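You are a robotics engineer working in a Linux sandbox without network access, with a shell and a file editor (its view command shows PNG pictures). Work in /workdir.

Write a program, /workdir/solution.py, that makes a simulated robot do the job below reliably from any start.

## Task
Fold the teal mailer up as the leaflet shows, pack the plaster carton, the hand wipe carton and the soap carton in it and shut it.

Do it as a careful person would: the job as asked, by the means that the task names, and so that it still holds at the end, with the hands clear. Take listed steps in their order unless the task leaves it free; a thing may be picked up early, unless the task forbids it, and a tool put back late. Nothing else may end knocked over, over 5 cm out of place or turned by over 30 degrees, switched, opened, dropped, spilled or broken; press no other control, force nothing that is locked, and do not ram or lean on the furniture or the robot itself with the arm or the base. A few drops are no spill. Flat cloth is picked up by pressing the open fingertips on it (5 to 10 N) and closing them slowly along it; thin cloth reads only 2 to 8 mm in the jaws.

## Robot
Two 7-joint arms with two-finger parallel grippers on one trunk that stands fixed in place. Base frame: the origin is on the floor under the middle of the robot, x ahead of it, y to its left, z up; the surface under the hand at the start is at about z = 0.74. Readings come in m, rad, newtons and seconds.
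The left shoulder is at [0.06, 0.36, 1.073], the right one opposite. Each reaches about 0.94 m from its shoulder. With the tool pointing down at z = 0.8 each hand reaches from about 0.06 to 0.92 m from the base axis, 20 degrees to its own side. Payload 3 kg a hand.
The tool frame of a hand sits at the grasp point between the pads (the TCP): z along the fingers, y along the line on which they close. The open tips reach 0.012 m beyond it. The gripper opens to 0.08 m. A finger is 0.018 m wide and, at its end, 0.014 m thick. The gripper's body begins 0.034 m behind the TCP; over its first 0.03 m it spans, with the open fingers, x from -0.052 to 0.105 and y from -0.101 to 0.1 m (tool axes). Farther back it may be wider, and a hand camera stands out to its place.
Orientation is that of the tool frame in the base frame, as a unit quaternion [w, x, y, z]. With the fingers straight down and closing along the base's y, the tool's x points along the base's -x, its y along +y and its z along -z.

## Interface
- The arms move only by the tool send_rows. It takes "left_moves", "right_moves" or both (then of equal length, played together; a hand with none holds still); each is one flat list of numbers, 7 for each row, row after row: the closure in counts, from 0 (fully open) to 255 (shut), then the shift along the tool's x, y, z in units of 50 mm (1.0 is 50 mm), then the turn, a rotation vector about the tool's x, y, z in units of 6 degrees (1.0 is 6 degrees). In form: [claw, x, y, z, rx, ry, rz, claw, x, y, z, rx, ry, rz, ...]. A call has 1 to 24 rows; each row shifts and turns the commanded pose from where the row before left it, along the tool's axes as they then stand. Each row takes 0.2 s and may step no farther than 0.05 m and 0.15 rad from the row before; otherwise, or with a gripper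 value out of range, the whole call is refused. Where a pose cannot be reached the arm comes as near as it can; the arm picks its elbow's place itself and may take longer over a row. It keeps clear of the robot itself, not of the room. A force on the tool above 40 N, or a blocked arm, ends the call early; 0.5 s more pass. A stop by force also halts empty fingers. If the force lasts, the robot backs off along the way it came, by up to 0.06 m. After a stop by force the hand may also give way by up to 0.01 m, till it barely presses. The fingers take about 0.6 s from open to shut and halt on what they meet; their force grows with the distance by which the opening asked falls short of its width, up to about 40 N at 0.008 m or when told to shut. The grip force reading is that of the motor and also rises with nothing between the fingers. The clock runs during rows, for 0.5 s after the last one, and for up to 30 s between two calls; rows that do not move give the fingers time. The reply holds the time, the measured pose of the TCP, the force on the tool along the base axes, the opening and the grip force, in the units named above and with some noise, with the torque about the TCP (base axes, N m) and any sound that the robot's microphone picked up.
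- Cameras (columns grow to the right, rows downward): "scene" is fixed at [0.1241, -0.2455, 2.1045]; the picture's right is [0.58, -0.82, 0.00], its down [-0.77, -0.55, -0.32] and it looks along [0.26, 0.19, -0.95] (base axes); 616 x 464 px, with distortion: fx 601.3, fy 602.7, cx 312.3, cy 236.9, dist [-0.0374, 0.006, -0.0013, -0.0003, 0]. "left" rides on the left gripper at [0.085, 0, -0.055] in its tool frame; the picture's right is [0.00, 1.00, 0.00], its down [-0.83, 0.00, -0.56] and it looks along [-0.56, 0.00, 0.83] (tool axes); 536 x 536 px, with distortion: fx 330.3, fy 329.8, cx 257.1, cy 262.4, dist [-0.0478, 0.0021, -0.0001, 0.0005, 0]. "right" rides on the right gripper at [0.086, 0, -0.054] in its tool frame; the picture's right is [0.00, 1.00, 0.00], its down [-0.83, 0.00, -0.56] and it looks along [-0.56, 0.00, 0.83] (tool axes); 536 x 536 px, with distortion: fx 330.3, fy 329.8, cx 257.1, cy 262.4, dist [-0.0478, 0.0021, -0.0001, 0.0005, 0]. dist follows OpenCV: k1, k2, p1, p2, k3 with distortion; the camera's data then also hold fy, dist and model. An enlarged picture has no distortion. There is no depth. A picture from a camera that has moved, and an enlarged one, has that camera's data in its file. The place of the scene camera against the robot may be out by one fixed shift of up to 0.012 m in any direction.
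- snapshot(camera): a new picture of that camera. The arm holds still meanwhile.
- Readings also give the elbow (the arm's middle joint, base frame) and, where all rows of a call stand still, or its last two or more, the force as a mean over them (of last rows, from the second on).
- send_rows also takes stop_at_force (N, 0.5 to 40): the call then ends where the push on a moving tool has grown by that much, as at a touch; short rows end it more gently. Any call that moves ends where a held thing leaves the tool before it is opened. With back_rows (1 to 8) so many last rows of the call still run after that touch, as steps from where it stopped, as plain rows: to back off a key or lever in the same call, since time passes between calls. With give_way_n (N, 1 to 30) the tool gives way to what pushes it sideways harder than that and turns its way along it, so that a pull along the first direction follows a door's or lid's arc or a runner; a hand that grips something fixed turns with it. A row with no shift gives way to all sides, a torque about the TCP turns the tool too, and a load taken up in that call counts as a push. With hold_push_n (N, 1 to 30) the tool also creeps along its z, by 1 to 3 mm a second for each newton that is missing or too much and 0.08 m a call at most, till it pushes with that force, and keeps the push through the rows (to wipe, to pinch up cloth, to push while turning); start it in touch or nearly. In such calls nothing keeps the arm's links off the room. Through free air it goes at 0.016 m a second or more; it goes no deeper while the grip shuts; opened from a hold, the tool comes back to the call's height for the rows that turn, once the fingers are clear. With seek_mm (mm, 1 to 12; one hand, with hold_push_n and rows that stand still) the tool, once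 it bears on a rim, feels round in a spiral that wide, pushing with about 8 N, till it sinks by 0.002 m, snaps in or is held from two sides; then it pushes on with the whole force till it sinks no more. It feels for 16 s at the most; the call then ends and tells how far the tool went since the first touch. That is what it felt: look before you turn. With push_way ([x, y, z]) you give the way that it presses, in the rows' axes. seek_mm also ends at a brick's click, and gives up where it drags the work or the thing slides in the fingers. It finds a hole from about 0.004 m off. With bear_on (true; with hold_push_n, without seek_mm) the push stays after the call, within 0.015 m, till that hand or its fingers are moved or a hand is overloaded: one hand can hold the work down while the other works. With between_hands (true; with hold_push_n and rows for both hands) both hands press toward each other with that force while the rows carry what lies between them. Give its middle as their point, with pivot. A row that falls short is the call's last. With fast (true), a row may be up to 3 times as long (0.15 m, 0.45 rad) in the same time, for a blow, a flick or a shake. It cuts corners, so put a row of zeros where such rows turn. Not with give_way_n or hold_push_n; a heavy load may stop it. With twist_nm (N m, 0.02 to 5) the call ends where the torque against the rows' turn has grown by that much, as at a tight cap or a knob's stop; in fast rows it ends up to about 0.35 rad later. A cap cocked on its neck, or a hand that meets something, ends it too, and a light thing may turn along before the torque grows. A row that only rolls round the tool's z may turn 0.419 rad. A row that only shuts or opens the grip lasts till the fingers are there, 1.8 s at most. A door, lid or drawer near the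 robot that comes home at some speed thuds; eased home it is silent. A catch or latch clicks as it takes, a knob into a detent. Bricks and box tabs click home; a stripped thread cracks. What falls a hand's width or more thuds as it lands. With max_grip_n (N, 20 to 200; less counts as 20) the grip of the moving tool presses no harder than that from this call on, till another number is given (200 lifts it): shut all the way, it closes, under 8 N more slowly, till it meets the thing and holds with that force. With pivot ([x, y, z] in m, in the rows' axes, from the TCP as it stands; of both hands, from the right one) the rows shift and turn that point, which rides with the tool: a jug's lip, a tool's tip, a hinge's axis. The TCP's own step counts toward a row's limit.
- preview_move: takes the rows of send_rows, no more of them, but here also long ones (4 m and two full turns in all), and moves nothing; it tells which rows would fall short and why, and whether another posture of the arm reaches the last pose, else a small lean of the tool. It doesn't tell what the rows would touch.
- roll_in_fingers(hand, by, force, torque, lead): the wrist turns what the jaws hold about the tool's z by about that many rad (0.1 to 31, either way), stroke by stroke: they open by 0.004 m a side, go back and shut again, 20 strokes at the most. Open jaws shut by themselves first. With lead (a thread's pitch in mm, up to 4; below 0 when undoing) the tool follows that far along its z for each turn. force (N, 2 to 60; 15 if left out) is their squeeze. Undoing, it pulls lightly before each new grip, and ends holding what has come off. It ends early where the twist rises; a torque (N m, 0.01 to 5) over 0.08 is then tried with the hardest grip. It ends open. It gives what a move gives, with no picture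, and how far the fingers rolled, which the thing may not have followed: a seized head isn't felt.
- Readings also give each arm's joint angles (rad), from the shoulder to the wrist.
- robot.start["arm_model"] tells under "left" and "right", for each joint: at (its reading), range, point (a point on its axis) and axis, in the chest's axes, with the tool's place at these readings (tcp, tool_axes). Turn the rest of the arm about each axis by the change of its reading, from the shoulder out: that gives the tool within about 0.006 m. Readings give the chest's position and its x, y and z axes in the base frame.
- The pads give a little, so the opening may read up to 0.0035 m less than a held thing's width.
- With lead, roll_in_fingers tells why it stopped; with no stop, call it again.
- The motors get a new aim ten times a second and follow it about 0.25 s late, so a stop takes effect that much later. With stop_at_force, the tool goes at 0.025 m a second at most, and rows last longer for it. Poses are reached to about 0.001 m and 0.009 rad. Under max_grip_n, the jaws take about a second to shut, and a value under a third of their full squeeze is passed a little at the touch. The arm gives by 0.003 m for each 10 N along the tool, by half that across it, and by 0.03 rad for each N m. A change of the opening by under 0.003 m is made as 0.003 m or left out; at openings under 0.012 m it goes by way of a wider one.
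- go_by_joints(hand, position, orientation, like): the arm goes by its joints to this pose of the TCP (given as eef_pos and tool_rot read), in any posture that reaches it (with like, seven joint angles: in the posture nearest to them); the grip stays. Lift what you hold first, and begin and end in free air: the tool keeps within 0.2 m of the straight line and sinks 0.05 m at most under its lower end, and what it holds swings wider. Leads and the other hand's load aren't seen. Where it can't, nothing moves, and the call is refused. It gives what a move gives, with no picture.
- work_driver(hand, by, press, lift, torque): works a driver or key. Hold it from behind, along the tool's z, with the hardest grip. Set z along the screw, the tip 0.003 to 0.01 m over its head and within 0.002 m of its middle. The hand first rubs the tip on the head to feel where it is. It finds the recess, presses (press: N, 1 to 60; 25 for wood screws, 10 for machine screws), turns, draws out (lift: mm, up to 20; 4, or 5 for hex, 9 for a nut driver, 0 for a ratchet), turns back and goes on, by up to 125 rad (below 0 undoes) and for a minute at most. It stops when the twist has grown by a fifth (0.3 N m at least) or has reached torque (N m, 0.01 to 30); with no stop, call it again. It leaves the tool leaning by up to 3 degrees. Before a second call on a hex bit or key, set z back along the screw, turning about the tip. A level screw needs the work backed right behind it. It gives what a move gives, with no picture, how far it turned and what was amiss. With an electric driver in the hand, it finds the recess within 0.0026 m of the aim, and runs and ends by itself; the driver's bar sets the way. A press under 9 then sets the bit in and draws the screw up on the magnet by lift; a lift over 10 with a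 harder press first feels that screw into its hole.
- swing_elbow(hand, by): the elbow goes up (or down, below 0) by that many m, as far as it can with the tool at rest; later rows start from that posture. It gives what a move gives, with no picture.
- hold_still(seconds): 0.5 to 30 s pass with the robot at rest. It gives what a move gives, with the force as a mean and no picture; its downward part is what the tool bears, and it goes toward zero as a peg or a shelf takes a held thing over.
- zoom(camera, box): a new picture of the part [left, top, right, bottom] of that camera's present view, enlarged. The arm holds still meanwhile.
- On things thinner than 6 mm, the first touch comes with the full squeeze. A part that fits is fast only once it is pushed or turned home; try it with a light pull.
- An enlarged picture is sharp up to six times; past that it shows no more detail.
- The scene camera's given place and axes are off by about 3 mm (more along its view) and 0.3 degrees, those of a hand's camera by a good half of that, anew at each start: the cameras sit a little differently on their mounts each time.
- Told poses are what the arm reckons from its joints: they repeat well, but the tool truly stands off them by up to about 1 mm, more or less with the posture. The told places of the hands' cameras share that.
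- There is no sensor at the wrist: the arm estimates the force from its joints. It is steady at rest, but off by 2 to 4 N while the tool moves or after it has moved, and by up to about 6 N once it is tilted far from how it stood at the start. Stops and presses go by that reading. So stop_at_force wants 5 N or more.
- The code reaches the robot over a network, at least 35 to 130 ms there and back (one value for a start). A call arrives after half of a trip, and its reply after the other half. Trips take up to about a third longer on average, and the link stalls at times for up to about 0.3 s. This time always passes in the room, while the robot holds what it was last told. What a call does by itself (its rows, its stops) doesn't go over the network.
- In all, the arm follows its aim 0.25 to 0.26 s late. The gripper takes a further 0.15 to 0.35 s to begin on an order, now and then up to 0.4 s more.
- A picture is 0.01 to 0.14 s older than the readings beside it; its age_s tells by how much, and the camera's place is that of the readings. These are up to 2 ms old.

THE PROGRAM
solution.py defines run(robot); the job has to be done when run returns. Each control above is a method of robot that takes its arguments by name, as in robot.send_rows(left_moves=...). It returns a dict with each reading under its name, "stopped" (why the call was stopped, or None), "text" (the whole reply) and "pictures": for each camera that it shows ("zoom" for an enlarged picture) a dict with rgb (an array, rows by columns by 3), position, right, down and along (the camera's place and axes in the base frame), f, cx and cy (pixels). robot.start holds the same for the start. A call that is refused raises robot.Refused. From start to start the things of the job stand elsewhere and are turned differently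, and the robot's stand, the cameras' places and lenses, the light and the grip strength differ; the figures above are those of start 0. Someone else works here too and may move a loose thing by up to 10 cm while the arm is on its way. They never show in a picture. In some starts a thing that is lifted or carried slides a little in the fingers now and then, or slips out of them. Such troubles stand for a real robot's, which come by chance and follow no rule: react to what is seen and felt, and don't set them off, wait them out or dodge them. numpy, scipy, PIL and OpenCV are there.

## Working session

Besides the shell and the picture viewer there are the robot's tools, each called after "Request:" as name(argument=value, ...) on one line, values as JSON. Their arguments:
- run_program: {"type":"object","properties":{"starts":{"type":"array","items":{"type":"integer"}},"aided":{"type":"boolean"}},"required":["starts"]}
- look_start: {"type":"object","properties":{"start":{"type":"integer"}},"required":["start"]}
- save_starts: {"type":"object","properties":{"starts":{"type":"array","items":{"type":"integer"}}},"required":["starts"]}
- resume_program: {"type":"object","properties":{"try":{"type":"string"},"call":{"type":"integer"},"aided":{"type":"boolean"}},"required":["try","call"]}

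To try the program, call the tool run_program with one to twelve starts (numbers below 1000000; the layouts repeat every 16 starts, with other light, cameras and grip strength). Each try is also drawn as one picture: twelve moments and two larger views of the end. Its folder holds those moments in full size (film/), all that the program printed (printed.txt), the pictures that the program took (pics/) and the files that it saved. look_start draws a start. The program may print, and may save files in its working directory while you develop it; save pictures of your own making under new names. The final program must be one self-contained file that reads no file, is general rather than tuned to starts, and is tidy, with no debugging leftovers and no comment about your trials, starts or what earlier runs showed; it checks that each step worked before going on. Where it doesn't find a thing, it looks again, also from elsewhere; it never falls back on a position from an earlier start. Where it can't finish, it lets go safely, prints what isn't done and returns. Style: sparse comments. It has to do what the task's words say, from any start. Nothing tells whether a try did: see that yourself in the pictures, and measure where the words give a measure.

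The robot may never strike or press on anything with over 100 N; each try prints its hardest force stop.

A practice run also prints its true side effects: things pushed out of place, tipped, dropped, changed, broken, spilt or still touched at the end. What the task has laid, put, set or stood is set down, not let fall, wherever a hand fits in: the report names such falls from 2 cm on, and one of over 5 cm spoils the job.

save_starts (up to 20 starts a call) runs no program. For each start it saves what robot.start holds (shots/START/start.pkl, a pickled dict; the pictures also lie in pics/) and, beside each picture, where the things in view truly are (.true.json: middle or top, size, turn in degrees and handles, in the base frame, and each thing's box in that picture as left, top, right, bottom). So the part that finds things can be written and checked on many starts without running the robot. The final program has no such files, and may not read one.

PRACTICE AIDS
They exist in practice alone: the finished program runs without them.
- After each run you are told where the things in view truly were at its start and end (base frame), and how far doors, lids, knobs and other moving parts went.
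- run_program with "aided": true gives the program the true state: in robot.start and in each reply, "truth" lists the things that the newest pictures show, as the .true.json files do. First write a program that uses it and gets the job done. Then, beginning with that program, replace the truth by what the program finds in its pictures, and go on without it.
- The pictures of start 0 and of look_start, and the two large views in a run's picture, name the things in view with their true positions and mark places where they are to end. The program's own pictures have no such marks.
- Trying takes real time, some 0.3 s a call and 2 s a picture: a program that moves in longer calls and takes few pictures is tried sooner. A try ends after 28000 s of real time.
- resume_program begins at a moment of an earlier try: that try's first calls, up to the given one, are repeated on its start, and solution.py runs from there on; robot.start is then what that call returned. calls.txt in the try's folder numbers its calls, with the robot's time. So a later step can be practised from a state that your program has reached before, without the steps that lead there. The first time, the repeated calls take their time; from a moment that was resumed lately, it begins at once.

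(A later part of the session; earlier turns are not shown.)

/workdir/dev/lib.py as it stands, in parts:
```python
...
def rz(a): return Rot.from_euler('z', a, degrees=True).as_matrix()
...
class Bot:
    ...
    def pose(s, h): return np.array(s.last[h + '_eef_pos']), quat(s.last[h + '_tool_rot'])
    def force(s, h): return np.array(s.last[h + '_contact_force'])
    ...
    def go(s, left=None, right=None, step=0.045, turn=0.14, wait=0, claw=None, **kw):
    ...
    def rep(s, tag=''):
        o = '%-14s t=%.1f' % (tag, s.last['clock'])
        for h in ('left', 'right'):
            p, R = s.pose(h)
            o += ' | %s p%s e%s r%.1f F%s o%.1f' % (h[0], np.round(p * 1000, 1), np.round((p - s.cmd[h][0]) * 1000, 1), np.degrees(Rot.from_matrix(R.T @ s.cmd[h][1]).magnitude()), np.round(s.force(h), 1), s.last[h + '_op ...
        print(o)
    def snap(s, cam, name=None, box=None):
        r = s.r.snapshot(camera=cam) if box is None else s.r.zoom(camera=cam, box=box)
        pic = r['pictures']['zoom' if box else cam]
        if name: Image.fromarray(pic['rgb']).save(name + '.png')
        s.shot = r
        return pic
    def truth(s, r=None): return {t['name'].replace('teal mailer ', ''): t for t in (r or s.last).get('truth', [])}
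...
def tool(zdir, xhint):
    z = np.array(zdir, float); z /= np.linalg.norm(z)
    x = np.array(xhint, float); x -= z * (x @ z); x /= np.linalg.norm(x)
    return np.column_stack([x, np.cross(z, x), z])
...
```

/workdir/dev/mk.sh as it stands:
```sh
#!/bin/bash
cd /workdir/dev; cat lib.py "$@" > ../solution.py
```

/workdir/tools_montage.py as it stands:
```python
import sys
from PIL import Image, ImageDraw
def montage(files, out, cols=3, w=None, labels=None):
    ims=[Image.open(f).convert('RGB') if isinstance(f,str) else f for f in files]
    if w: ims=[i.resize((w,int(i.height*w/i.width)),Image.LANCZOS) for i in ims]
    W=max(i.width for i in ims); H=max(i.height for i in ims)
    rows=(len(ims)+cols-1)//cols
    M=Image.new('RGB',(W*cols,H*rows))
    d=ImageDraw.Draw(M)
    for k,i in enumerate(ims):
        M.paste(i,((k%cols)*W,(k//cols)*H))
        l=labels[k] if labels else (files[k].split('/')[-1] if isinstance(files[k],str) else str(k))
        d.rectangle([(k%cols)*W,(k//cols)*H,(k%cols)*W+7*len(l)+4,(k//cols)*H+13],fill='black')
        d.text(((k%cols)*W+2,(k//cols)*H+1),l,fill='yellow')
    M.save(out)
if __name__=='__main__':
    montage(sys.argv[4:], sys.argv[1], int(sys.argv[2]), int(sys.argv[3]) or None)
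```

Request:
run_program(starts=[3])

```text
start 3: the program ran to its end; ended at 13 s after 11 calls; force stops 0; side effects: none; picture: runs/004_start3/film.png
truly, at the start (base frame, m): teal mailer middle [0.466, -0.084, 0.741], turned -95.0 degrees; plaster carton middle [0.374, -0.377, 0.748], turned -62.0 degrees; teal mailer inside top [0.47, -0.084, 0.743], turned -95.0 degrees; hand wipe carton middle [0.607, -0.408, 0.748], turned 44.0 degrees; soap carton middle [0.61, 0.153, 0.748], turned -102.0 degrees; teal mailer left outer wall middle [0.478, 0.046, 0.741], turned to -0.0 degrees (shut 90.0, open 0.0); teal mailer left wall top middle [0.481, 0.078, 0.741], turned to 0.0 degrees (shut 90.0, open 0.0); teal mailer left inner wall middle [0.484, 0.11, 0.741], turned to 0.0 degrees (shut 90.0, open 0.0); teal mailer left back ear middle [0.564, 0.031, 0.741], turned to 0.0 degrees (shut 90.0, open 0.0); teal mailer left front ear middle [0.391, 0.047, 0.741], turned to -0.0 degrees (shut 90.0, open 0.0); teal mailer back wall middle [0.554, -0.092, 0.741], turned to -0.0 degrees (shut 90.0, open 0.0); teal mailer front wall middle [0.379, -0.076, 0.741], turned to 0.0 degrees (shut 90.0, open 0.0); teal mailer left lid wing middle [0.651, 0.01, 0.741], turned to 0.0 degrees (shut 90.0, open 0.0); teal mailer lid middle [0.64, -0.1, 0.741], turned to -0.0 degrees (shut 90.0, open 0.0); teal mailer right inner wall middle [0.448, -0.277, 0.741], turned to 0.0 degrees (shut 90.0, open 0.0); teal mailer right outer wall middle [0.454, -0.213, 0.741], turned to -0.0 degrees (shut 90.0, open 0.0)
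truly, at the end (base frame, m): teal mailer middle [0.466, -0.084, 0.741], turned -95.0 degrees; plaster carton middle [0.374, -0.377, 0.748], turned -62.0 degrees; teal mailer inside top [0.47, -0.084, 0.743], turned -95.0 degrees; hand wipe carton middle [0.607, -0.408, 0.748], turned 44.0 degrees; soap carton middle [0.61, 0.153, 0.748], turned -102.0 degrees; teal mailer left inner wall middle [0.484, 0.11, 0.741], turned to 0.0 degrees (shut 90.0, open 0.0); teal mailer left wall top middle [0.481, 0.078, 0.741], turned to 0.0 degrees (shut 90.0, open 0.0); teal mailer left outer wall middle [0.478, 0.046, 0.741], turned to -0.0 degrees (shut 90.0, open 0.0); teal mailer left back ear middle [0.564, 0.031, 0.741], turned to 0.0 degrees (shut 90.0, open 0.0); teal mailer left front ear middle [0.391, 0.047, 0.741], turned to -0.0 degrees (shut 90.0, open 0.0); teal mailer back wall middle [0.554, -0.092, 0.741], turned to -0.0 degrees (shut 90.0, open 0.0); folded staff t-shirt middle [0.538, 0.488, 0.769], turned -89.0 degrees; teal mailer right back ear middle [0.541, -0.215, 0.741], turned to 0.0 degrees (shut 90.0, open 0.0); teal mailer right outer wall middle [0.454, -0.213, 0.741], turned to -0.0 degrees (shut 90.0, open 0.0); teal mailer left lid wing middle [0.651, 0.01, 0.741], turned to 0.0 degrees (shut 90.0, open 0.0); teal mailer front wall middle [0.379, -0.076, 0.741], turned to 0.0 degrees (shut 90.0, open 0.0)
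truly, parts that move: teal mailer left outer wall turns from 90 (shut) to 0 (open) degrees: -0 at the start, -0 to -0 on the way, -0 at the end; teal mailer left wall top turns from 90 (shut) to 0 (open) degrees: 0 at the start, 0 to 0 on the way, 0 at the end; teal mailer left inner wall turns from 90 (shut) to 0 (open) degrees: 0 at the start, 0 to 0 on the way, 0 at the end; teal mailer left back ear turns from 90 (shut) to 0 (open) degrees: 0 at the start, 0 to 0 on the way, 0 at the end; teal mailer left front ear turns from 90 (shut) to 0 (open) degrees: -0 at the start, -0 to -0 on the way, -0 at the end; teal mailer back wall turns from 90 (shut) to 0 (open) degrees: -0 at the start, -0 to -0 on the way, -0 at the end; teal mailer front wall turns from 90 (shut) to 0 (open) degrees: 0 at the start, 0 to 0 on the way, 0 at the end; teal mailer left lid wing turns from 90 (shut) to 0 (open) degrees: 0 at the start, 0 to 0 on the way, 0 at the end
b              t=3.9 | l p[ 399.5  350.5 1050. ] e[-0.5  0.5  0. ] r0.1 F[ 0.7 -0.5  0.7] o80.0 | r p[ 620.2  -90.3 1049.3] e[ 0.2 -0.3 -0.7] r0.2 F[-0.8 -1.3 -0.6] o80.0
c              t=8.6 | l p[499.3 220.  999.9] e[-0.7  0.  -0.1] r0.0 F[0.4 0.1 1.5] o80.0 | r p[ 500.3 -102.2 1086.7] e[ 0.3 -0.2  0.2] r0.2 F[-2.9  1.4 -1.8] o80.0
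c              t=12.9 | l p[499.3 220.1 999.7] e[-0.7  0.1 -0.3] r0.2 F[ 0.8 -0.3  0.9] o0.0 | r p[ 500.5 -102.  1086.5] e[ 0.5 -0.  -0. ] r0.1 F[-3.   1.1 -1.5] o80.0
```

```bash
cd /workdir && ls runs/004_start3/pics; cat > dev/rect.py <<'EOF'
import json, numpy as np, cv2
from PIL import Image, ImageDraw
def load(path):
    c = json.load(open(path + '.json')); c['rgb'] = np.array(Image.open(path + '.png').convert('RGB')); return c
def project(c, P):
    d = np.asarray(P) - np.array(c['position'])
    z = d @ np.array(c['along']); x = d @ np.array(c['right']) / z; y = d @ np.array(c['down']) / z
    if 'dist' in c and c['dist'] is not None:
        k1, k2, p1, p2, k3 = c['dist']; r2 = x * x + y * y; f = 1 + k1 * r2 + k2 * r2 ** 2 + k3 * r2 ** 3
        x, y = x * f + 2 * p1 * x * y + p2 * (r2 + 2 * x * x), y * f + p1 * (r2 + 2 * y * y) + 2 * p2 * x * y
    return np.stack([c['cx'] + c['f'] * x, c['cy'] + c.get('fy', c['f']) * y], -1)
def rect(c, o, u, v, ur, vr, s, grid=10):
    a = np.arange(ur[0], ur[1], 1 / s); b = np.arange(vr[1], vr[0], -1 / s)
    P = np.array(o) + (a[None, :, None] * np.array(u) + b[:, None, None] * np.array(v)) / 1000
    uv = project(c, P).astype(np.float32)
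    im = Image.fromarray(cv2.remap(c['rgb'], uv[..., 0], uv[..., 1], cv2.INTER_CUBIC))
    if grid:
        d = ImageDraw.Draw(im, 'RGBA')
        for t in range(int(np.ceil(ur[0] / grid)) * grid, int(ur[1]), grid):
            d.line([((t - ur[0]) * s, 0), ((t - ur[0]) * s, im.height)], fill=(255, 0, 0, 70))
            if t % (2 * grid) == 0: d.text(((t - ur[0]) * s + 1, 0), str(t), fill=(255, 0, 0))
        for t in range(int(np.ceil(vr[0] / grid)) * grid, int(vr[1]), grid):
            d.line([(0, (vr[1] - t) * s), (im.width, (vr[1] - t) * s)], fill=(255, 0, 0, 70))
            if t % (2 * grid) == 0: d.text((0, (vr[1] - t) * s), str(t), fill=(255, 0, 0))
    return im
EOF
cd dev && python3 -c "
from rect import *
import sys; sys.path.append('..')
from tools_montage import montage
import glob
fs=sorted(glob.glob('../runs/004_start3/pics/*zoom.json'))
cs=[load(f[:-5]) for f in fs]
o=[0.4993,0.22,0.9998]
ims=[rect(cs[3],o,[1,0,0],[0,0,1],(-130,130),(-30,150),3),rect(cs[5],o,[1,0,0],[0,0,1],(-130,130),(-30,150),3),
 rect(cs[4],[0.4993,0.175,0.9998],[1,0,0],[0,0,1],(-48,48),(-18,48),8,5),rect(cs[6],[0.4993,0.211,0.9998],[1,0,0],[0,0,1],(-48,48),(-18,48),8,5)]
montage(ims,'../tmp/a.png',2)
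"
```

```text
000_left.json
000_left.png
000_right.json
000_right.png
000_scene.json
000_scene.png
003_zoom.json
003_zoom.png
004_zoom.json
004_zoom.png
005_zoom.json
005_zoom.png
008_zoom.json
008_zoom.png
009_zoom.json
009_zoom.png
011_zoom.json
011_zoom.png
012_zoom.json
012_zoom.png
```

View /workdir/tmp/a.png

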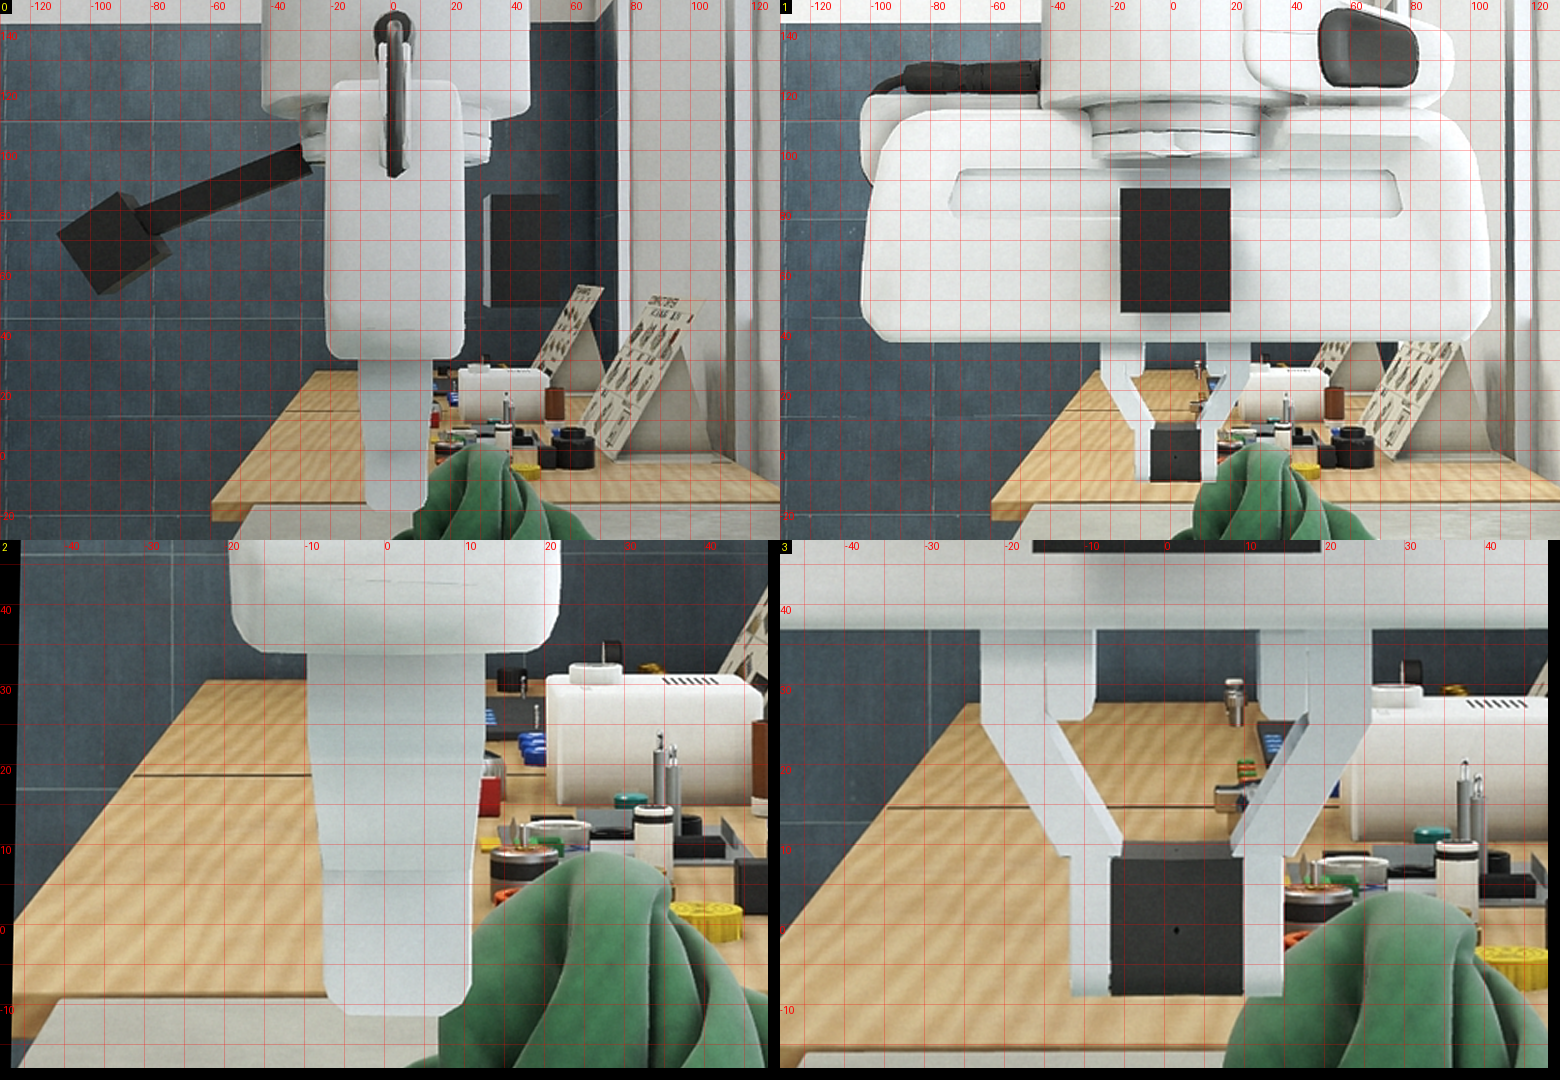

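```bash
cd /workdir
cd dev && python3 -c "
from rect import *
import glob
fs=sorted(glob.glob('../runs/004_start3/pics/*zoom.json'))
cs=[load(f[:-5]) for f in fs]
a=np.radians(-95); o=[0.466,-0.084,0.743]; u=[np.cos(a),np.sin(a),0]; v=[-np.sin(a),np.cos(a),0]
A=rect(cs[0],o,u,v,(-10,240),(-130,130),3.5)
B=rect(cs[2],o,u,v,(-10,170),(40,300),3.5)
M=Image.new('RGB',(A.width+B.width,A.height)); M.paste(A,(0,0)); M.paste(B,(A.width,0)); M.save('../tmp/a.png')
"
```

```text
(no output)
```

View /workdir/tmp/a.png

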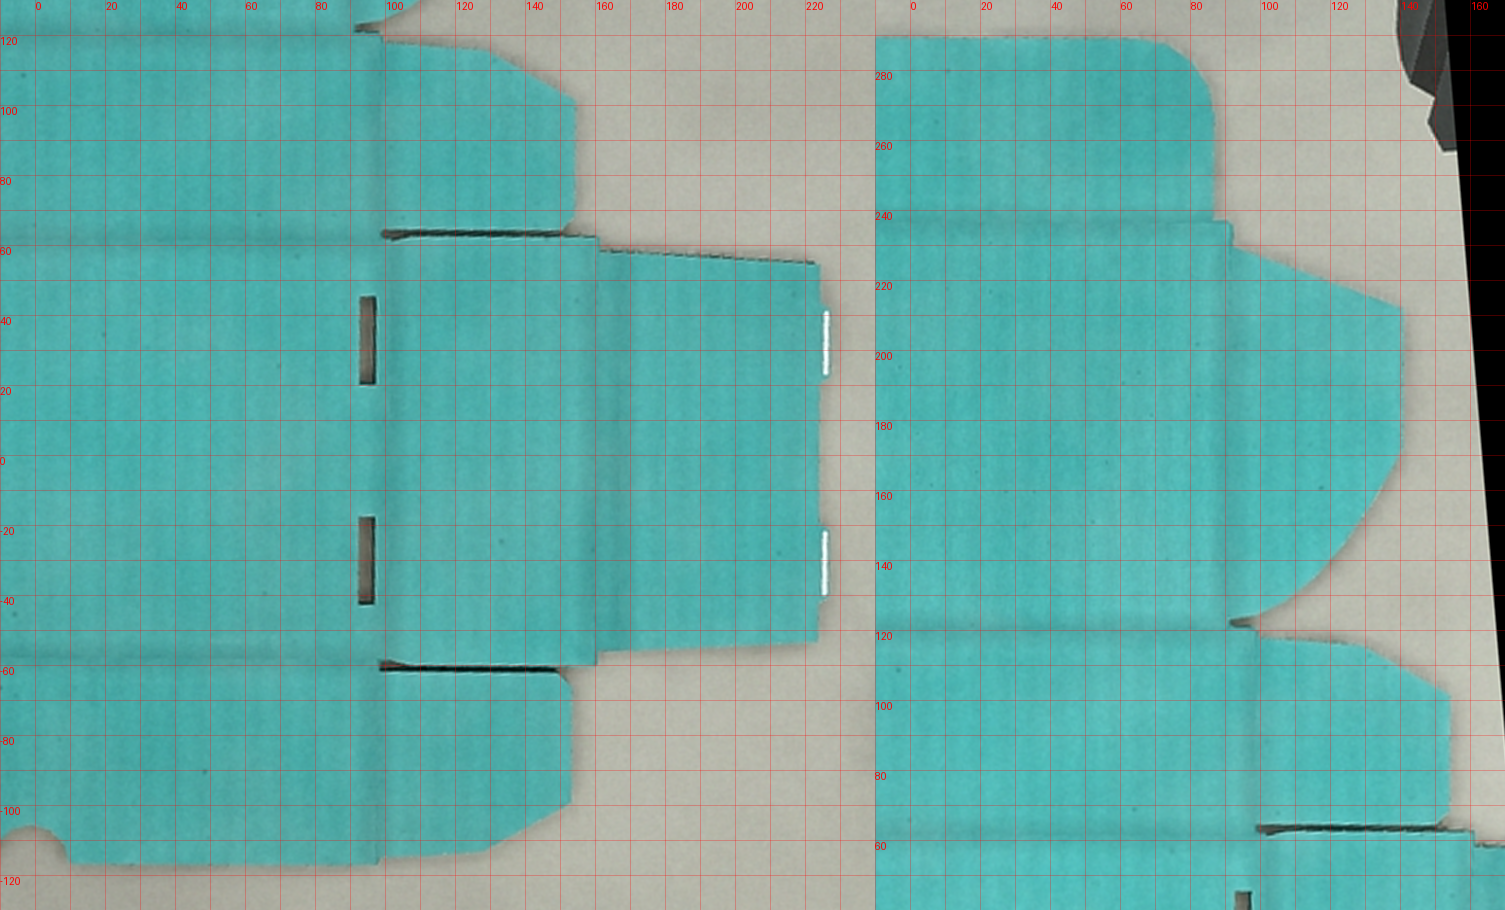

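```bash
cd /workdir
cat >> dev/lib.py <<'EOF'
class Frame:
    def __init__(s, c, yaw): s.o = np.array([c[0], c[1], 0.74]); s.R = rz(yaw)
    def p(s, x, y, z): return s.o + s.R @ np.array([x, y, z]) / 1000
    def at(s, x, y, z, zdir=(0, 0, -1), xh=(0, -1, 0)): return s.p(x, y, z), s.R @ tool(zdir, xh)
    def loc(s, p): return (np.array(p) - s.o) @ s.R * 1000
def tframe(b, r=None):
    m = b.truth(r)['teal mailer']; return Frame(m['centre'], m['yaw'])
def look(b, cams=('scene',)):
    T = {}
    for c in cams:
        b.snap(c); T.update(b.truth(b.shot))
    m = T.get('teal mailer')
    print('    ', (m['centre'], m['yaw'], m['tilt']) if m else None, {n: t['now'] for n, t in T.items() if 'now' in t and abs(t['now']) > 0.5})
    return T
EOF
cat > dev/e3.py <<'EOF'
def run(robot):
    b = Bot(robot); F = tframe(b)
    hold = dict(zdir=(0.7, -0.2, -1), xh=(-1, 0, 0))
    b.go(left=F.at(-60, 20, 120, **hold), right=F.at(50, -140, 120), claw=255)
    b.go(left=F.at(-60, 20, 30, **hold), right=F.at(50, -140, 25)); b.rep('pre')
    for z in (14, 12, 11, 10, 9, 8, 7):
        b.go(right=F.at(50, -140, z), wait=2); print(z, F.loc(b.pose('right')[0]), b.force('right'))
    b.go(right=F.at(50, -140, 13))
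    b.go(left=F.at(-60, 20, 5, **hold), stop_at_force=8); b.rep('touch'); print(F.loc(b.pose('left')[0]), b.last['text'][:200])
    b.go(left=b.cmd['left'], wait=2); b.rep('zero')
    b.go(left=b.cmd['left'], wait=8, hold_push_n=12, bear_on=True); b.rep('bear'); print(F.loc(b.pose('left')[0]), b.last['text'][:200])
    look(b)
EOF
dev/mk.sh e3.py
```

```text
(no output)
```

Request:
run_program(starts=[3], aided=true)

```text
start 3: the program ran to its end; ended at 18 s after 14 calls; force stops 0; side effects: refill box is still touched; refill box left inner is still touched; picture: runs/005_start3/film.png
truly, at the start (base frame, m): teal mailer middle [0.466, -0.084, 0.741], turned -95.0 degrees; plaster carton middle [0.374, -0.377, 0.748], turned -62.0 degrees; teal mailer inside top [0.47, -0.084, 0.743], turned -95.0 degrees; hand wipe carton middle [0.607, -0.408, 0.748], turned 44.0 degrees; soap carton middle [0.61, 0.153, 0.748], turned -102.0 degrees; teal mailer left outer wall middle [0.478, 0.046, 0.741], turned to -0.0 degrees (shut 90.0, open 0.0); teal mailer left wall top middle [0.481, 0.078, 0.741], turned to 0.0 degrees (shut 90.0, open 0.0); teal mailer left inner wall middle [0.484, 0.11, 0.741], turned to 0.0 degrees (shut 90.0, open 0.0); teal mailer left back ear middle [0.564, 0.031, 0.741], turned to 0.0 degrees (shut 90.0, open 0.0); teal mailer left front ear middle [0.391, 0.047, 0.741], turned to -0.0 degrees (shut 90.0, open 0.0); teal mailer back wall middle [0.554, -0.092, 0.741], turned to -0.0 degrees (shut 90.0, open 0.0); teal mailer front wall middle [0.379, -0.076, 0.741], turned to 0.0 degrees (shut 90.0, open 0.0); teal mailer left lid wing middle [0.651, 0.01, 0.741], turned to 0.0 degrees (shut 90.0,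 open 0.0); teal mailer lid middle [0.64, -0.1, 0.741], turned to -0.0 degrees (shut 90.0, open 0.0); teal mailer right inner wall middle [0.448, -0.277, 0.741], turned to 0.0 degrees (shut 90.0, open 0.0); teal mailer right outer wall middle [0.454, -0.213, 0.741], turned to -0.0 degrees (shut 90.0, open 0.0)
truly, at the end (base frame, m): teal mailer middle [0.467, -0.085, 0.741], turned -95.0 degrees; plaster carton middle [0.374, -0.377, 0.748], turned -62.0 degrees; teal mailer inside top [0.471, -0.085, 0.743], turned -95.0 degrees; hand wipe carton middle [0.607, -0.408, 0.748], turned 44.0 degrees; soap carton middle [0.61, 0.153, 0.748], turned -102.0 degrees; teal mailer front wall middle [0.379, -0.077, 0.742], turned to 0.0 degrees (shut 90.0, open 0.0); teal mailer left outer wall middle [0.479, 0.044, 0.741], turned to 0.0 degrees (shut 90.0, open 0.0); teal mailer right front ear middle [0.369, -0.2, 0.742], turned to -0.0 degrees (shut 90.0, open 0.0); teal mailer back wall middle [0.554, -0.093, 0.741], turned to 0.0 degrees (shut 90.0, open 0.0); teal mailer left back ear middle [0.564, 0.03, 0.742], turned to 0.0 degrees (shut 90.0, open 0.0); teal mailer left wall top middle [0.482, 0.077, 0.742], turned to -0.0 degrees (shut 90.0, open 0.0); teal mailer left front ear middle [0.392, 0.046, 0.742], turned to 0.0 degrees (shut 90.0, open 0.0); teal mailer left inner wall middle [0.485, 0.108, 0.742], turned to 0.0 degrees (shut 90.0, open 0.0); teal mailer right outer wall middle [0.455, -0.214, 0.742], turned to 0.0 degrees (shut 90.0, open 0.0); teal mailer left lid wing middle [0.652, 0.009, 0.742], turned to 0.0 degrees (shut 90.0, open 0.0); teal mailer lid middle [0.64, -0.101, 0.742], turned to 0.0 degrees (shut 90.0, open 0.0)
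truly, parts that move: teal mailer left outer wall turns from 90 (shut) to 0 (open) degrees: -0 at the start, -0 to -0 on the way, 0 at the end; teal mailer left wall top turns from 90 (shut) to 0 (open) degrees: 0 at the start, 0 to 0 on the way, -0 at the end; teal mailer left inner wall turns from 90 (shut) to 0 (open) degrees: 0 at the start, 0 to 0 on the way, 0 at the end; teal mailer left back ear turns from 90 (shut) to 0 (open) degrees: 0 at the start, 0 to 0 on the way, 0 at the end; teal mailer left front ear turns from 90 (shut) to 0 (open) degrees: -0 at the start, -0 to -0 on the way, 0 at the end; teal mailer back wall turns from 90 (shut) to 0 (open) degrees: -0 at the start, -0 to -0 on the way, 0 at the end; teal mailer front wall turns from 90 (shut) to 0 (open) degrees: 0 at the start, 0 to 0 on the way, 0 at the end; teal mailer left lid wing turns from 90 (shut) to 0 (open) degrees: 0 at the start, 0 to 0 on the way, 0 at the end
pre            t=4.4 | l p[490.5 -26.1 770.2] e[-0.7 -0.1  0.2] r0.1 F[-0.1 -0.2  1.9] o0.0 | r p[ 322.2 -121.6  765.2] e[0.  0.  0.2] r0.2 F[-1.5 -0.2  0.1] o0.0
14 [  50.2801 -139.85     13.7   ] [-0.4 -0.7 -1.4]
12 [  50.1717 -139.7591   12.6   ] [-1.1 -0.6  1.4]
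11 [  50.1717 -139.7591   12.6   ] [-0.9 -1.   2.6]
10 [  50.1717 -139.7591   12.6   ] [-1.2 -1.6  6. ]
9 [  50.1717 -139.7591   12.6   ] [-1.5 -2.1  9.5]
8 [  50.1717 -139.7591   12.6   ] [-1.9 -2.7 13. ]
7 [  50.1717 -139.7591   12.6   ] [-2.3 -3.3 16.4]
STOPPED stopped in row 1 (left hand): the force on the tool changed by as much as was asked; the commanded pose now lies on the row's line, as far along as the tool got
touch          t=14.7 | l p[491.2 -26.2 759.7] e[0. 0. 0.] r0.0 F[ 0.4 -1.4  4.7] o0.0 | r p[ 322.3 -121.8  752.7] e[ 0.1 -0.2 -0.3] r0.2 F[-0.6 -1.1 -1.1] o0.0
[-59.7764  20.0665  19.7   ] clock: 14.7
left_eef_pos: [0.4912, -0.0262, 0.7597]
left_tool_rot: [0.13, 0.681, 0.664, -0.28]
left_contact_force: [0.4, -1.4, 4.7]
left_wrist_torque: [0.21, 0.11, 0.15]
left_opening: 0.0
left_grasp_f
zero           t=15.9 | l p[491.2 -26.1 759.7] e[0.  0.1 0. ] r0.2 F[ 0.1 -1.3  5. ] o0.0 | r p[ 322.3 -121.7  752.6] e[ 0.1 -0.1 -0.4] r0.2 F[-0.6 -1.1 -1.1] o0.0
bear           t=18.3 | l p[491.5 -27.3 758.5] e[0. 0. 0.] r0.0 F[ 0.8  2.8 11.8] o0.0 | r p[ 322.3 -121.7  752.7] e[ 0.1 -0.1 -0.3] r0.2 F[-0.6 -1.1 -1.1] o0.0
[-58.7067  20.4612  18.5   ] clock: 18.3
left_eef_pos: [0.4915, -0.0273, 0.7585]
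left_tool_rot: [0.132, 0.681, 0.664, -0.279]
left_contact_force: [0.8, 2.8, 11.8]
left_mean force: [0.4, 2.59, 11.14]
left_still pressing with: 12
l
     ([0.467, -0.085, 0.741], -95.0, 0) {}
```

```bash
cd /workdir
cat > dev/e4.py <<'EOF'
def run(robot):
    b = Bot(robot); F = tframe(b)
    hold = dict(zdir=(0, -0.3, -1), xh=(0, 1, 0))
    b.go(left=F.at(-60, 40, 120, **hold), right=F.at(50, -140, 120), claw=255)
    b.go(left=F.at(-60, 40, 25, **hold), right=F.at(50, -140, 25)); b.rep('pre')
    b.go(left=F.at(-60, 40, 5, **hold), stop_at_force=6); print(F.loc(b.pose('left')[0]))
    b.go(left=b.cmd['left'], wait=8, hold_push_n=12, bear_on=True); b.rep('bear')
    b.go(right=F.at(50, -135, 13))
    for y in (-130, -128, -127, -126, -125, -124):
        b.go(right=F.at(50, y, 13), wait=2); print(y, F.loc(b.pose('right')[0]), b.force('right') @ F.R, b.force('left') @ F.R)
    def arc(a, r=56): return F.at(50, -59 - 9 - r * np.cos(np.radians(a)), 13 + r * np.sin(np.radians(a)))
    for a in (10, 25, 45):
        b.go(right=[arc(t) for t in np.linspace(a - 10, a, 4)], wait=2); print(a, F.loc(b.pose('right')[0]), b.force('right') @ F.R, b.force('left') @ F.R)
        look(b, ['left'])
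    b.go(right=F.at(50, -150, 60)); look(b, ['left', 'scene'])
EOF
dev/mk.sh e4.py
```

```text
(no output)
```

Request:
run_program(starts=[3], aided=true)

```text
start 3: the program ran to its end; ended at 20 s after 20 calls; force stops 0; side effects: none; picture: runs/006_start3/film.png
truly, at the start (base frame, m): teal mailer middle [0.466, -0.084, 0.741], turned -95.0 degrees; plaster carton middle [0.374, -0.377, 0.748], turned -62.0 degrees; teal mailer inside top [0.47, -0.084, 0.743], turned -95.0 degrees; hand wipe carton middle [0.607, -0.408, 0.748], turned 44.0 degrees; soap carton middle [0.61, 0.153, 0.748], turned -102.0 degrees; teal mailer left outer wall middle [0.478, 0.046, 0.741], turned to -0.0 degrees (shut 90.0, open 0.0); teal mailer left wall top middle [0.481, 0.078, 0.741], turned to 0.0 degrees (shut 90.0, open 0.0); teal mailer left inner wall middle [0.484, 0.11, 0.741], turned to 0.0 degrees (shut 90.0, open 0.0); teal mailer left back ear middle [0.564, 0.031, 0.741], turned to 0.0 degrees (shut 90.0, open 0.0); teal mailer left front ear middle [0.391, 0.047, 0.741], turned to -0.0 degrees (shut 90.0, open 0.0); teal mailer back wall middle [0.554, -0.092, 0.741], turned to -0.0 degrees (shut 90.0, open 0.0); teal mailer front wall middle [0.379, -0.076, 0.741], turned to 0.0 degrees (shut 90.0, open 0.0); teal mailer left lid wing middle [0.651, 0.01, 0.741], turned to 0.0 degrees (shut 90.0, open 0.0); teal mailer lid middle [0.64, -0.1, 0.741], turned to -0.0 degrees (shut 90.0, open 0.0); teal mailer right inner wall middle [0.448, -0.277, 0.741], turned to 0.0 degrees (shut 90.0, open 0.0); teal mailer right outer wall middle [0.454, -0.213, 0.741], turned to -0.0 degrees (shut 90.0, open 0.0)
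truly, at the end (base frame, m): teal mailer middle [0.468, -0.084, 0.742], turned -95.0 degrees; plaster carton middle [0.374, -0.377, 0.748], turned -62.0 degrees; teal mailer inside top [0.472, -0.084, 0.743], turned -95.0 degrees; hand wipe carton middle [0.607, -0.408, 0.748], turned 44.0 degrees; soap carton middle [0.61, 0.153, 0.748], turned -102.0 degrees; teal mailer front wall middle [0.38, -0.076, 0.742], turned to -0.0 degrees (shut 90.0, open 0.0); teal mailer right front ear middle [0.37, -0.199, 0.742], turned to 0.0 degrees (shut 90.0, open 0.0); teal mailer left outer wall middle [0.48, 0.046, 0.742], turned to 0.0 degrees (shut 90.0, open 0.0); teal mailer left back ear middle [0.565, 0.031, 0.742], turned to 0.0 degrees (shut 90.0, open 0.0); teal mailer left wall top middle [0.482, 0.078, 0.742], turned to -0.0 degrees (shut 90.0, open 0.0); teal mailer back wall middle [0.556, -0.092, 0.741], turned to 0.0 degrees (shut 90.0, open 0.0); teal mailer left inner wall middle [0.485, 0.11, 0.742], turned to -0.0 degrees (shut 90.0, open 0.0); teal mailer left front ear middle [0.393, 0.047, 0.742], turned to 0.0 degrees (shut 90.0, open 0.0); teal mailer right outer wall middle [0.456, -0.213, 0.742], turned to 0.0 degrees (shut 90.0, open 0.0); teal mailer left lid wing middle [0.653, 0.011, 0.741], turned to 0.0 degrees (shut 90.0, open 0.0); teal mailer right wall top middle [0.453, -0.245, 0.742], turned to -0.0 degrees (shut 90.0, open 0.0)
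truly, parts that move: teal mailer left outer wall turns from 90 (shut) to 0 (open) degrees: -0 at the start, -0 to -0 on the way, 0 at the end; teal mailer left wall top turns from 90 (shut) to 0 (open) degrees: 0 at the start, 0 to 0 on the way, -0 at the end; teal mailer left inner wall turns from 90 (shut) to 0 (open) degrees: 0 at the start, 0 to 0 on the way, -0 at the end; teal mailer left back ear turns from 90 (shut) to 0 (open) degrees: 0 at the start, 0 to 0 on the way, 0 at the end; teal mailer left front ear turns from 90 (shut) to 0 (open) degrees: -0 at the start, -0 to -0 on the way, 0 at the end; teal mailer back wall turns from 90 (shut) to 0 (open) degrees: -0 at the start, -0 to -0 on the way, 0 at the end; teal mailer front wall turns from 90 (shut) to 0 (open) degrees: 0 at the start, 0 to 0 on the way, -0 at the end; teal mailer left lid wing turns from 90 (shut) to 0 (open) degrees: 0 at the start, 0 to 0 on the way, 0 at the end
pre            t=4.4 | l p[499.2  -2.7 899.2] e[-11.9  25.  134.2] r70.3 F[-0.6 -0.1  2.7] o0.0 | r p[ 322.3 -122.   828.6] e[ 0.1 -0.4 63.6] r0.2 F[-0.5 -0.8 -0.5] o0.0
[-82.4148  24.1088 143.    ]
bear           t=6.6 | l p[495.8  -4.2 878.2] e[0. 0. 0.] r0.0 F[ 0.3 -0.6  2.2] o0.0 | r p[ 321.9 -122.   828.7] e[-0.3 -0.4 63.7] r0.2 F[-0.7 -0.9 -0.2] o0.0
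-130 [  51.3348 -135.8428   75.7   ] [ 1.7072 -1.1556  0.    ] [0.5629 0.4508 2.9   ]
STOPPED stopped in row 1 (left hand): the arm was blocked (forearm on the other arm); the commanded pose is now the measured one
-128 [  50.5204 -135.7133   75.8   ] [ 0.2304 -1.4856 -0.8   ] [0.7795 0.269  2.    ]
-127 [  49.9876 -127.3278   13.    ] [ 0.2341 -0.381  -0.4   ] [ 0.8405 -0.4284  1.9   ]
-126 [  49.3675 -125.9767   13.1   ] [ 0.269  -0.7795 -0.6   ] [ 0.7409 -0.4371  2.1   ]
-125 [  50.203  -125.2009   13.1   ] [ 0.0959 -1.0958 -0.5   ] [ 0.9402 -0.4197  2.    ]
-124 [  49.6651 -123.6419   13.1   ] [ 0.2951 -1.0784 -1.4   ] [ 0.8405 -0.4284  1.9   ]
10 [  49.6776 -122.637    22.4   ] [ 0.1781 -0.8879 -1.4   ] [ 0.7148 -0.1382  2.    ]
     ([0.468, -0.084, 0.742], -95.0, 0) {}
25 [  49.5717 -119.1329   36.4   ] [ 1.3561 -0.584  -1.4   ] [ 0.7235 -0.2378  2.    ]
     ([0.468, -0.084, 0.742], -95.0, 0) {}
45 [  49.4971 -117.1318   39.    ] [ 0.4769 -0.8617 -0.2   ] [ 0.6413 -0.4458  2.    ]
     ([0.468, -0.084, 0.742], -95.0, 0) {}
     ([0.468, -0.084, 0.742], -95.0, 0) {}
```

```bash
cd /workdir && ls runs/006_start3/film; python3 -c "
import pickle,numpy as np
for s in (0,3,15):
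  m=pickle.load(open(f'shots/{s}/start.pkl','rb'))['arm_model']
  print(m['left']['range'], m['right']['range'])
"; cd runs/006_start3; python3 ../../tools_montage.py ../../tmp/a.png 2 0 film/03* film/05*
```

```text
00_0s.png
01_0s.png
02_6s.png
03_6s.png
04_11s.png
05_11s.png
06_16s.png
07_16s.png
08_20s.png
09_20s.png
10_20s.png
11_20s.png
[[-2.86234, 2.86234], [-1.72788, 1.72788], [-2.86234, 2.86234], [0.10472, 3.03687], [-2.86234, 2.86234], [-0.57596, 3.12414], [-3.64774, 2.07694]] [[-2.86234, 2.86234], [-1.72788, 1.72788], [-2.86234, 2.86234], [0.10472, 3.03687], [-2.86234, 2.86234], [-0.57596, 3.12414], [-3.64774, 2.07694]]
[[-2.86234, 2.86234], [-1.72788, 1.72788], [-2.86234, 2.86234], [0.10472, 3.03687], [-2.86234, 2.86234], [-0.57596, 3.12414], [-3.64774, 2.07694]] [[-2.86234, 2.86234], [-1.72788, 1.72788], [-2.86234, 2.86234], [0.10472, 3.03687], [-2.86234, 2.86234], [-0.57596, 3.12414], [-3.64774, 2.07694]]
[[-2.86234, 2.86234], [-1.72788, 1.72788], [-2.86234, 2.86234], [0.10472, 3.03687], [-2.86234, 2.86234], [-0.57596, 3.12414], [-3.64774, 2.07694]] [[-2.86234, 2.86234], [-1.72788, 1.72788], [-2.86234, 2.86234], [0.10472, 3.03687], [-2.86234, 2.86234], [-0.57596, 3.12414], [-3.64774, 2.07694]]
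```

View /workdir/tmp/a.png

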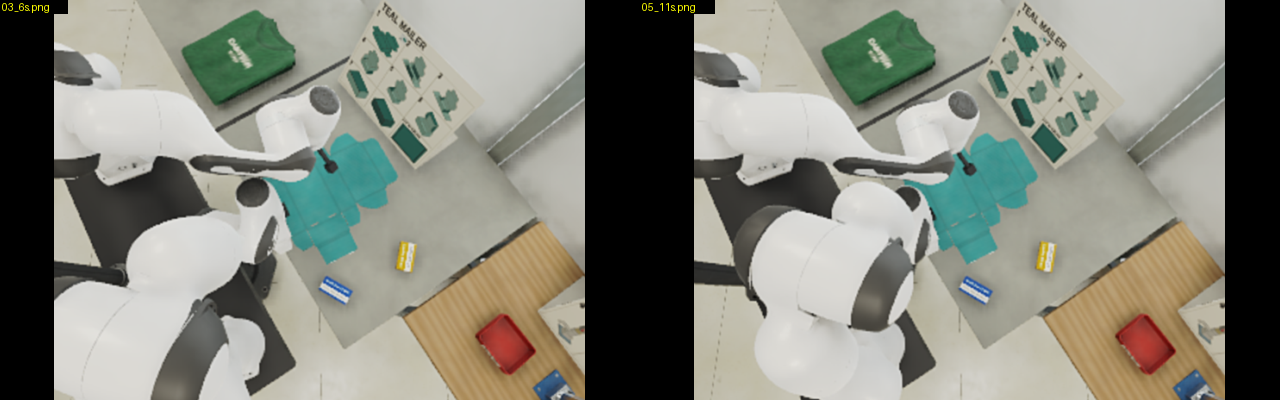

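```bash
cd /workdir && cat > dev/e4.py <<'EOF'
def run(robot):
    b = Bot(robot); F = tframe(b)
    hold = dict(zdir=(0.35, 0, -1), xh=(-1, 0, 0))
    b.go(left=F.at(-80, -10, 120, **hold), right=F.at(75, -140, 120), claw=255)
    b.go(left=F.at(-80, -10, 25, **hold), right=F.at(75, -140, 25)); b.rep('pre')
    b.go(left=F.at(-80, -10, 5, **hold), stop_at_force=6); print(F.loc(b.pose('left')[0]))
    b.go(left=b.cmd['left'], wait=8, hold_push_n=12, bear_on=True); b.rep('bear')
    b.go(right=F.at(75, -135, 13))
    for y in (-130, -128, -127, -126, -125, -124):
        b.go(right=F.at(75, y, 13), wait=2); print(y, F.loc(b.pose('right')[0]), b.force('right') @ F.R, b.force('left') @ F.R)
    def arc(a, r=56): return F.at(75, -59 - 9 - r * np.cos(np.radians(a)), 13 + r * np.sin(np.radians(a)))
    for a in (10, 25, 45):
        b.go(right=[arc(t) for t in np.linspace(a - 10, a, 4)], wait=2); print(a, F.loc(b.pose('right')[0]), b.force('right') @ F.R, b.force('left') @ F.R)
        look(b, ['left'])
    b.go(right=F.at(75, -150, 60)); look(b, ['left', 'scene'])
EOF
dev/mk.sh e4.py
```

```text
(no output)
```

Request:
run_program(starts=[3], aided=true)

```text
start 3: the program ran to its end; ended at 22 s after 20 calls; force stops 1, the hardest at 40 N; side effects: refill box is still touched; picture: runs/007_start3/film.png
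truly, at the start (base frame, m): teal mailer middle [0.466, -0.084, 0.741], turned -95.0 degrees; plaster carton middle [0.374, -0.377, 0.748], turned -62.0 degrees; teal mailer inside top [0.47, -0.084, 0.743], turned -95.0 degrees; hand wipe carton middle [0.607, -0.408, 0.748], turned 44.0 degrees; soap carton middle [0.61, 0.153, 0.748], turned -102.0 degrees; teal mailer left outer wall middle [0.478, 0.046, 0.741], turned to -0.0 degrees (shut 90.0, open 0.0); teal mailer left wall top middle [0.481, 0.078, 0.741], turned to 0.0 degrees (shut 90.0, open 0.0); teal mailer left inner wall middle [0.484, 0.11, 0.741], turned to 0.0 degrees (shut 90.0, open 0.0); teal mailer left back ear middle [0.564, 0.031, 0.741], turned to 0.0 degrees (shut 90.0, open 0.0); teal mailer left front ear middle [0.391, 0.047, 0.741], turned to -0.0 degrees (shut 90.0, open 0.0); teal mailer back wall middle [0.554, -0.092, 0.741], turned to -0.0 degrees (shut 90.0, open 0.0); teal mailer front wall middle [0.379, -0.076, 0.741], turned to 0.0 degrees (shut 90.0, open 0.0); teal mailer left lid wing middle [0.651, 0.01, 0.741], turned to 0.0 degrees (shut 90.0, open 0.0); teal mailer lid middle [0.64, -0.1, 0.741], turned to -0.0 degrees (shut 90.0, open 0.0); teal mailer right inner wall middle [0.448, -0.277, 0.741], turned to 0.0 degrees (shut 90.0, open 0.0); teal mailer right outer wall middle [0.454, -0.213, 0.741], turned to -0.0 degrees (shut 90.0, open 0.0)
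truly, at the end (base frame, m): teal mailer middle [0.467, -0.085, 0.741], turned -95.0 degrees; plaster carton middle [0.374, -0.377, 0.748], turned -62.0 degrees; teal mailer inside top [0.471, -0.085, 0.743], turned -95.0 degrees; hand wipe carton middle [0.607, -0.408, 0.748], turned 44.0 degrees; soap carton middle [0.61, 0.153, 0.748], turned -102.0 degrees; teal mailer left outer wall middle [0.479, 0.044, 0.741], turned to 0.0 degrees (shut 90.0, open 0.0); teal mailer left wall top middle [0.482, 0.077, 0.742], turned to -0.0 degrees (shut 90.0, open 0.0); teal mailer left front ear middle [0.392, 0.046, 0.742], turned to 0.0 degrees (shut 90.0, open 0.0); teal mailer right front ear middle [0.37, -0.2, 0.742], turned to -0.0 degrees (shut 90.0, open 0.0); teal mailer left back ear middle [0.565, 0.03, 0.741], turned to 0.0 degrees (shut 90.0, open 0.0); teal mailer front wall middle [0.38, -0.077, 0.742], turned to 0.5 degrees (shut 90.0, open 0.0); teal mailer left inner wall middle [0.485, 0.108, 0.742], turned to -0.0 degrees (shut 90.0, open 0.0); teal mailer back wall middle [0.555, -0.093, 0.742], turned to 0.0 degrees (shut 90.0, open 0.0); teal mailer right outer wall middle [0.456, -0.215, 0.742], turned to 0.0 degrees (shut 90.0, open 0.0); teal mailer right wall top middle [0.453, -0.247, 0.742], turned to -0.0 degrees (shut 90.0, open 0.0); teal mailer left lid wing middle [0.652, 0.01, 0.742], turned to 0.0 degrees (shut 90.0, open 0.0)
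truly, parts that move: teal mailer left outer wall turns from 90 (shut) to 0 (open) degrees: -0 at the start, -0 to -0 on the way, 0 at the end; teal mailer left wall top turns from 90 (shut) to 0 (open) degrees: 0 at the start, 0 to 0 on the way, -0 at the end; teal mailer left inner wall turns from 90 (shut) to 0 (open) degrees: 0 at the start, 0 to 0 on the way, -0 at the end; teal mailer left back ear turns from 90 (shut) to 0 (open) degrees: 0 at the start, 0 to 0 on the way, 0 at the end; teal mailer left front ear turns from 90 (shut) to 0 (open) degrees: -0 at the start, -0 to -0 on the way, 0 at the end; teal mailer back wall turns from 90 (shut) to 0 (open) degrees: -0 at the start, -0 to -0 on the way, 0 at the end; teal mailer front wall turns from 90 (shut) to 0 (open) degrees: 0 at the start, 0 to 0.5 on the way, 0.5 at the end; teal mailer left lid wing turns from 90 (shut) to 0 (open) degrees: 0 at the start, 0 to 0 on the way, 0 at the end
pre            t=4.4 | l p[462.2  -3.9 765.1] e[-0.8 -0.5  0.1] r0.1 F[-0.2 -0.7  1.9] o0.0 | r p[ 319.1 -146.3  765. ] e[-0.9  0.2  0. ] r0.2 F[-1.4 -0.2  0.3] o0.0
STOPPED stopped in row 1 (left hand): the force on the tool passed its limit at 40 N (the readings are from after the stop); the commanded pose is now the measured one
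[-80.0057 -10.3122  17.8   ]
bear           t=7.9 | l p[463.5  -4.6 757.4] e[0. 0. 0.] r0.0 F[-0.2  1.7 11.9] o0.2 | r p[ 319.8 -146.7  765.3] e[-0.2 -0.2  0.3] r0.1 F[-1.4 -0.2  0. ] o0.0
-130 [  75.51   -129.9132   12.5   ] [ 0.6724 -1.9488 -1.7   ] [-1.5852 -0.2391 11.8   ]
-128 [  75.5872 -128.5011   12.8   ] [ 0.4819 -2.0659 -1.7   ] [-1.4034 -0.0224 12.    ]
-127 [  75.1751 -127.2322   12.9   ] [ 0.3001 -2.2825 -1.4   ] [-1.386  -0.2216 12.    ]
-126 [  75.6209 -126.5909   13.1   ] [-0.3499 -1.7371 -1.3   ] [-1.2776 -0.3125 12.1   ]
-125 [  75.0008 -125.2398   13.1   ] [ 0.2565 -1.7844 -1.3   ] [-1.3685 -0.4209 11.9   ]
-124 [  75.7454 -124.5724   13.2   ] [ 0.5728 -1.9575 -1.7   ] [-1.386  -0.2216 12.2   ]
10 [  75.6969 -122.8701   22.6   ] [-0.528  -0.8492 -2.    ] [-1.767  -0.4557 12.1   ]
     ([0.467, -0.085, 0.741], -95.0, 0) {}
25 [  75.6384 -118.7596   36.8   ] [-0.2341  0.381  -1.3   ] [-1.5678 -0.4383 12.3   ]
     ([0.467, -0.085, 0.741], -95.0, 0) {}
45 [  75.0869 -107.8662   53.1   ] [ 0.8405 -0.4284 -2.5   ] [-1.6848 -0.2478 12.1   ]
     ([0.467, -0.085, 0.741], -95.0, 0) {}
     ([0.467, -0.085, 0.741], -95.0, 0) {}
```

```bash
cd /workdir
cat > dev/e4.py <<'EOF'
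def run(robot):
    b = Bot(robot); F = tframe(b); X = 30
    hold = dict(zdir=(0, -0.35, -1), xh=(0, 1, 0))
    push = dict(zdir=(0, 0, -1), xh=(0, -1, 0))
    b.go(left=F.at(X, 45, 120, **hold), right=F.at(X, -140, 120, **push), claw=255)
    b.go(left=F.at(X, 45, 22, **hold), right=F.at(X, -140, 25, **push)); b.rep('pre')
    b.go(left=F.at(X, 45, 14, **hold), step=0.002, wait=2); print(F.loc(b.pose('left')[0]))
    b.go(right=F.at(X, -135, 13)); b.rep('bear')
    for y in (-130, -128, -127, -126, -125, -124):
        b.go(right=F.at(X, y, 13), wait=2); print(y, F.loc(b.pose('right')[0]), b.force('right') @ F.R, b.force('left') @ F.R)
    def arc(a, r=56): return F.at(X, -59 - 9 - r * np.cos(np.radians(a)), 13 + r * np.sin(np.radians(a)))
    for a in (10, 25, 45):
        b.go(right=[arc(t) for t in np.linspace(a - 10, a, 4)], wait=2); print(a, F.loc(b.pose('right')[0]), b.force('right') @ F.R, b.force('left') @ F.R)
        look(b, ['right'])
    b.go(right=F.at(X, -150, 60)); look(b, ['right', 'scene'])
EOF
dev/mk.sh e4.py
```

```text
(no output)
```

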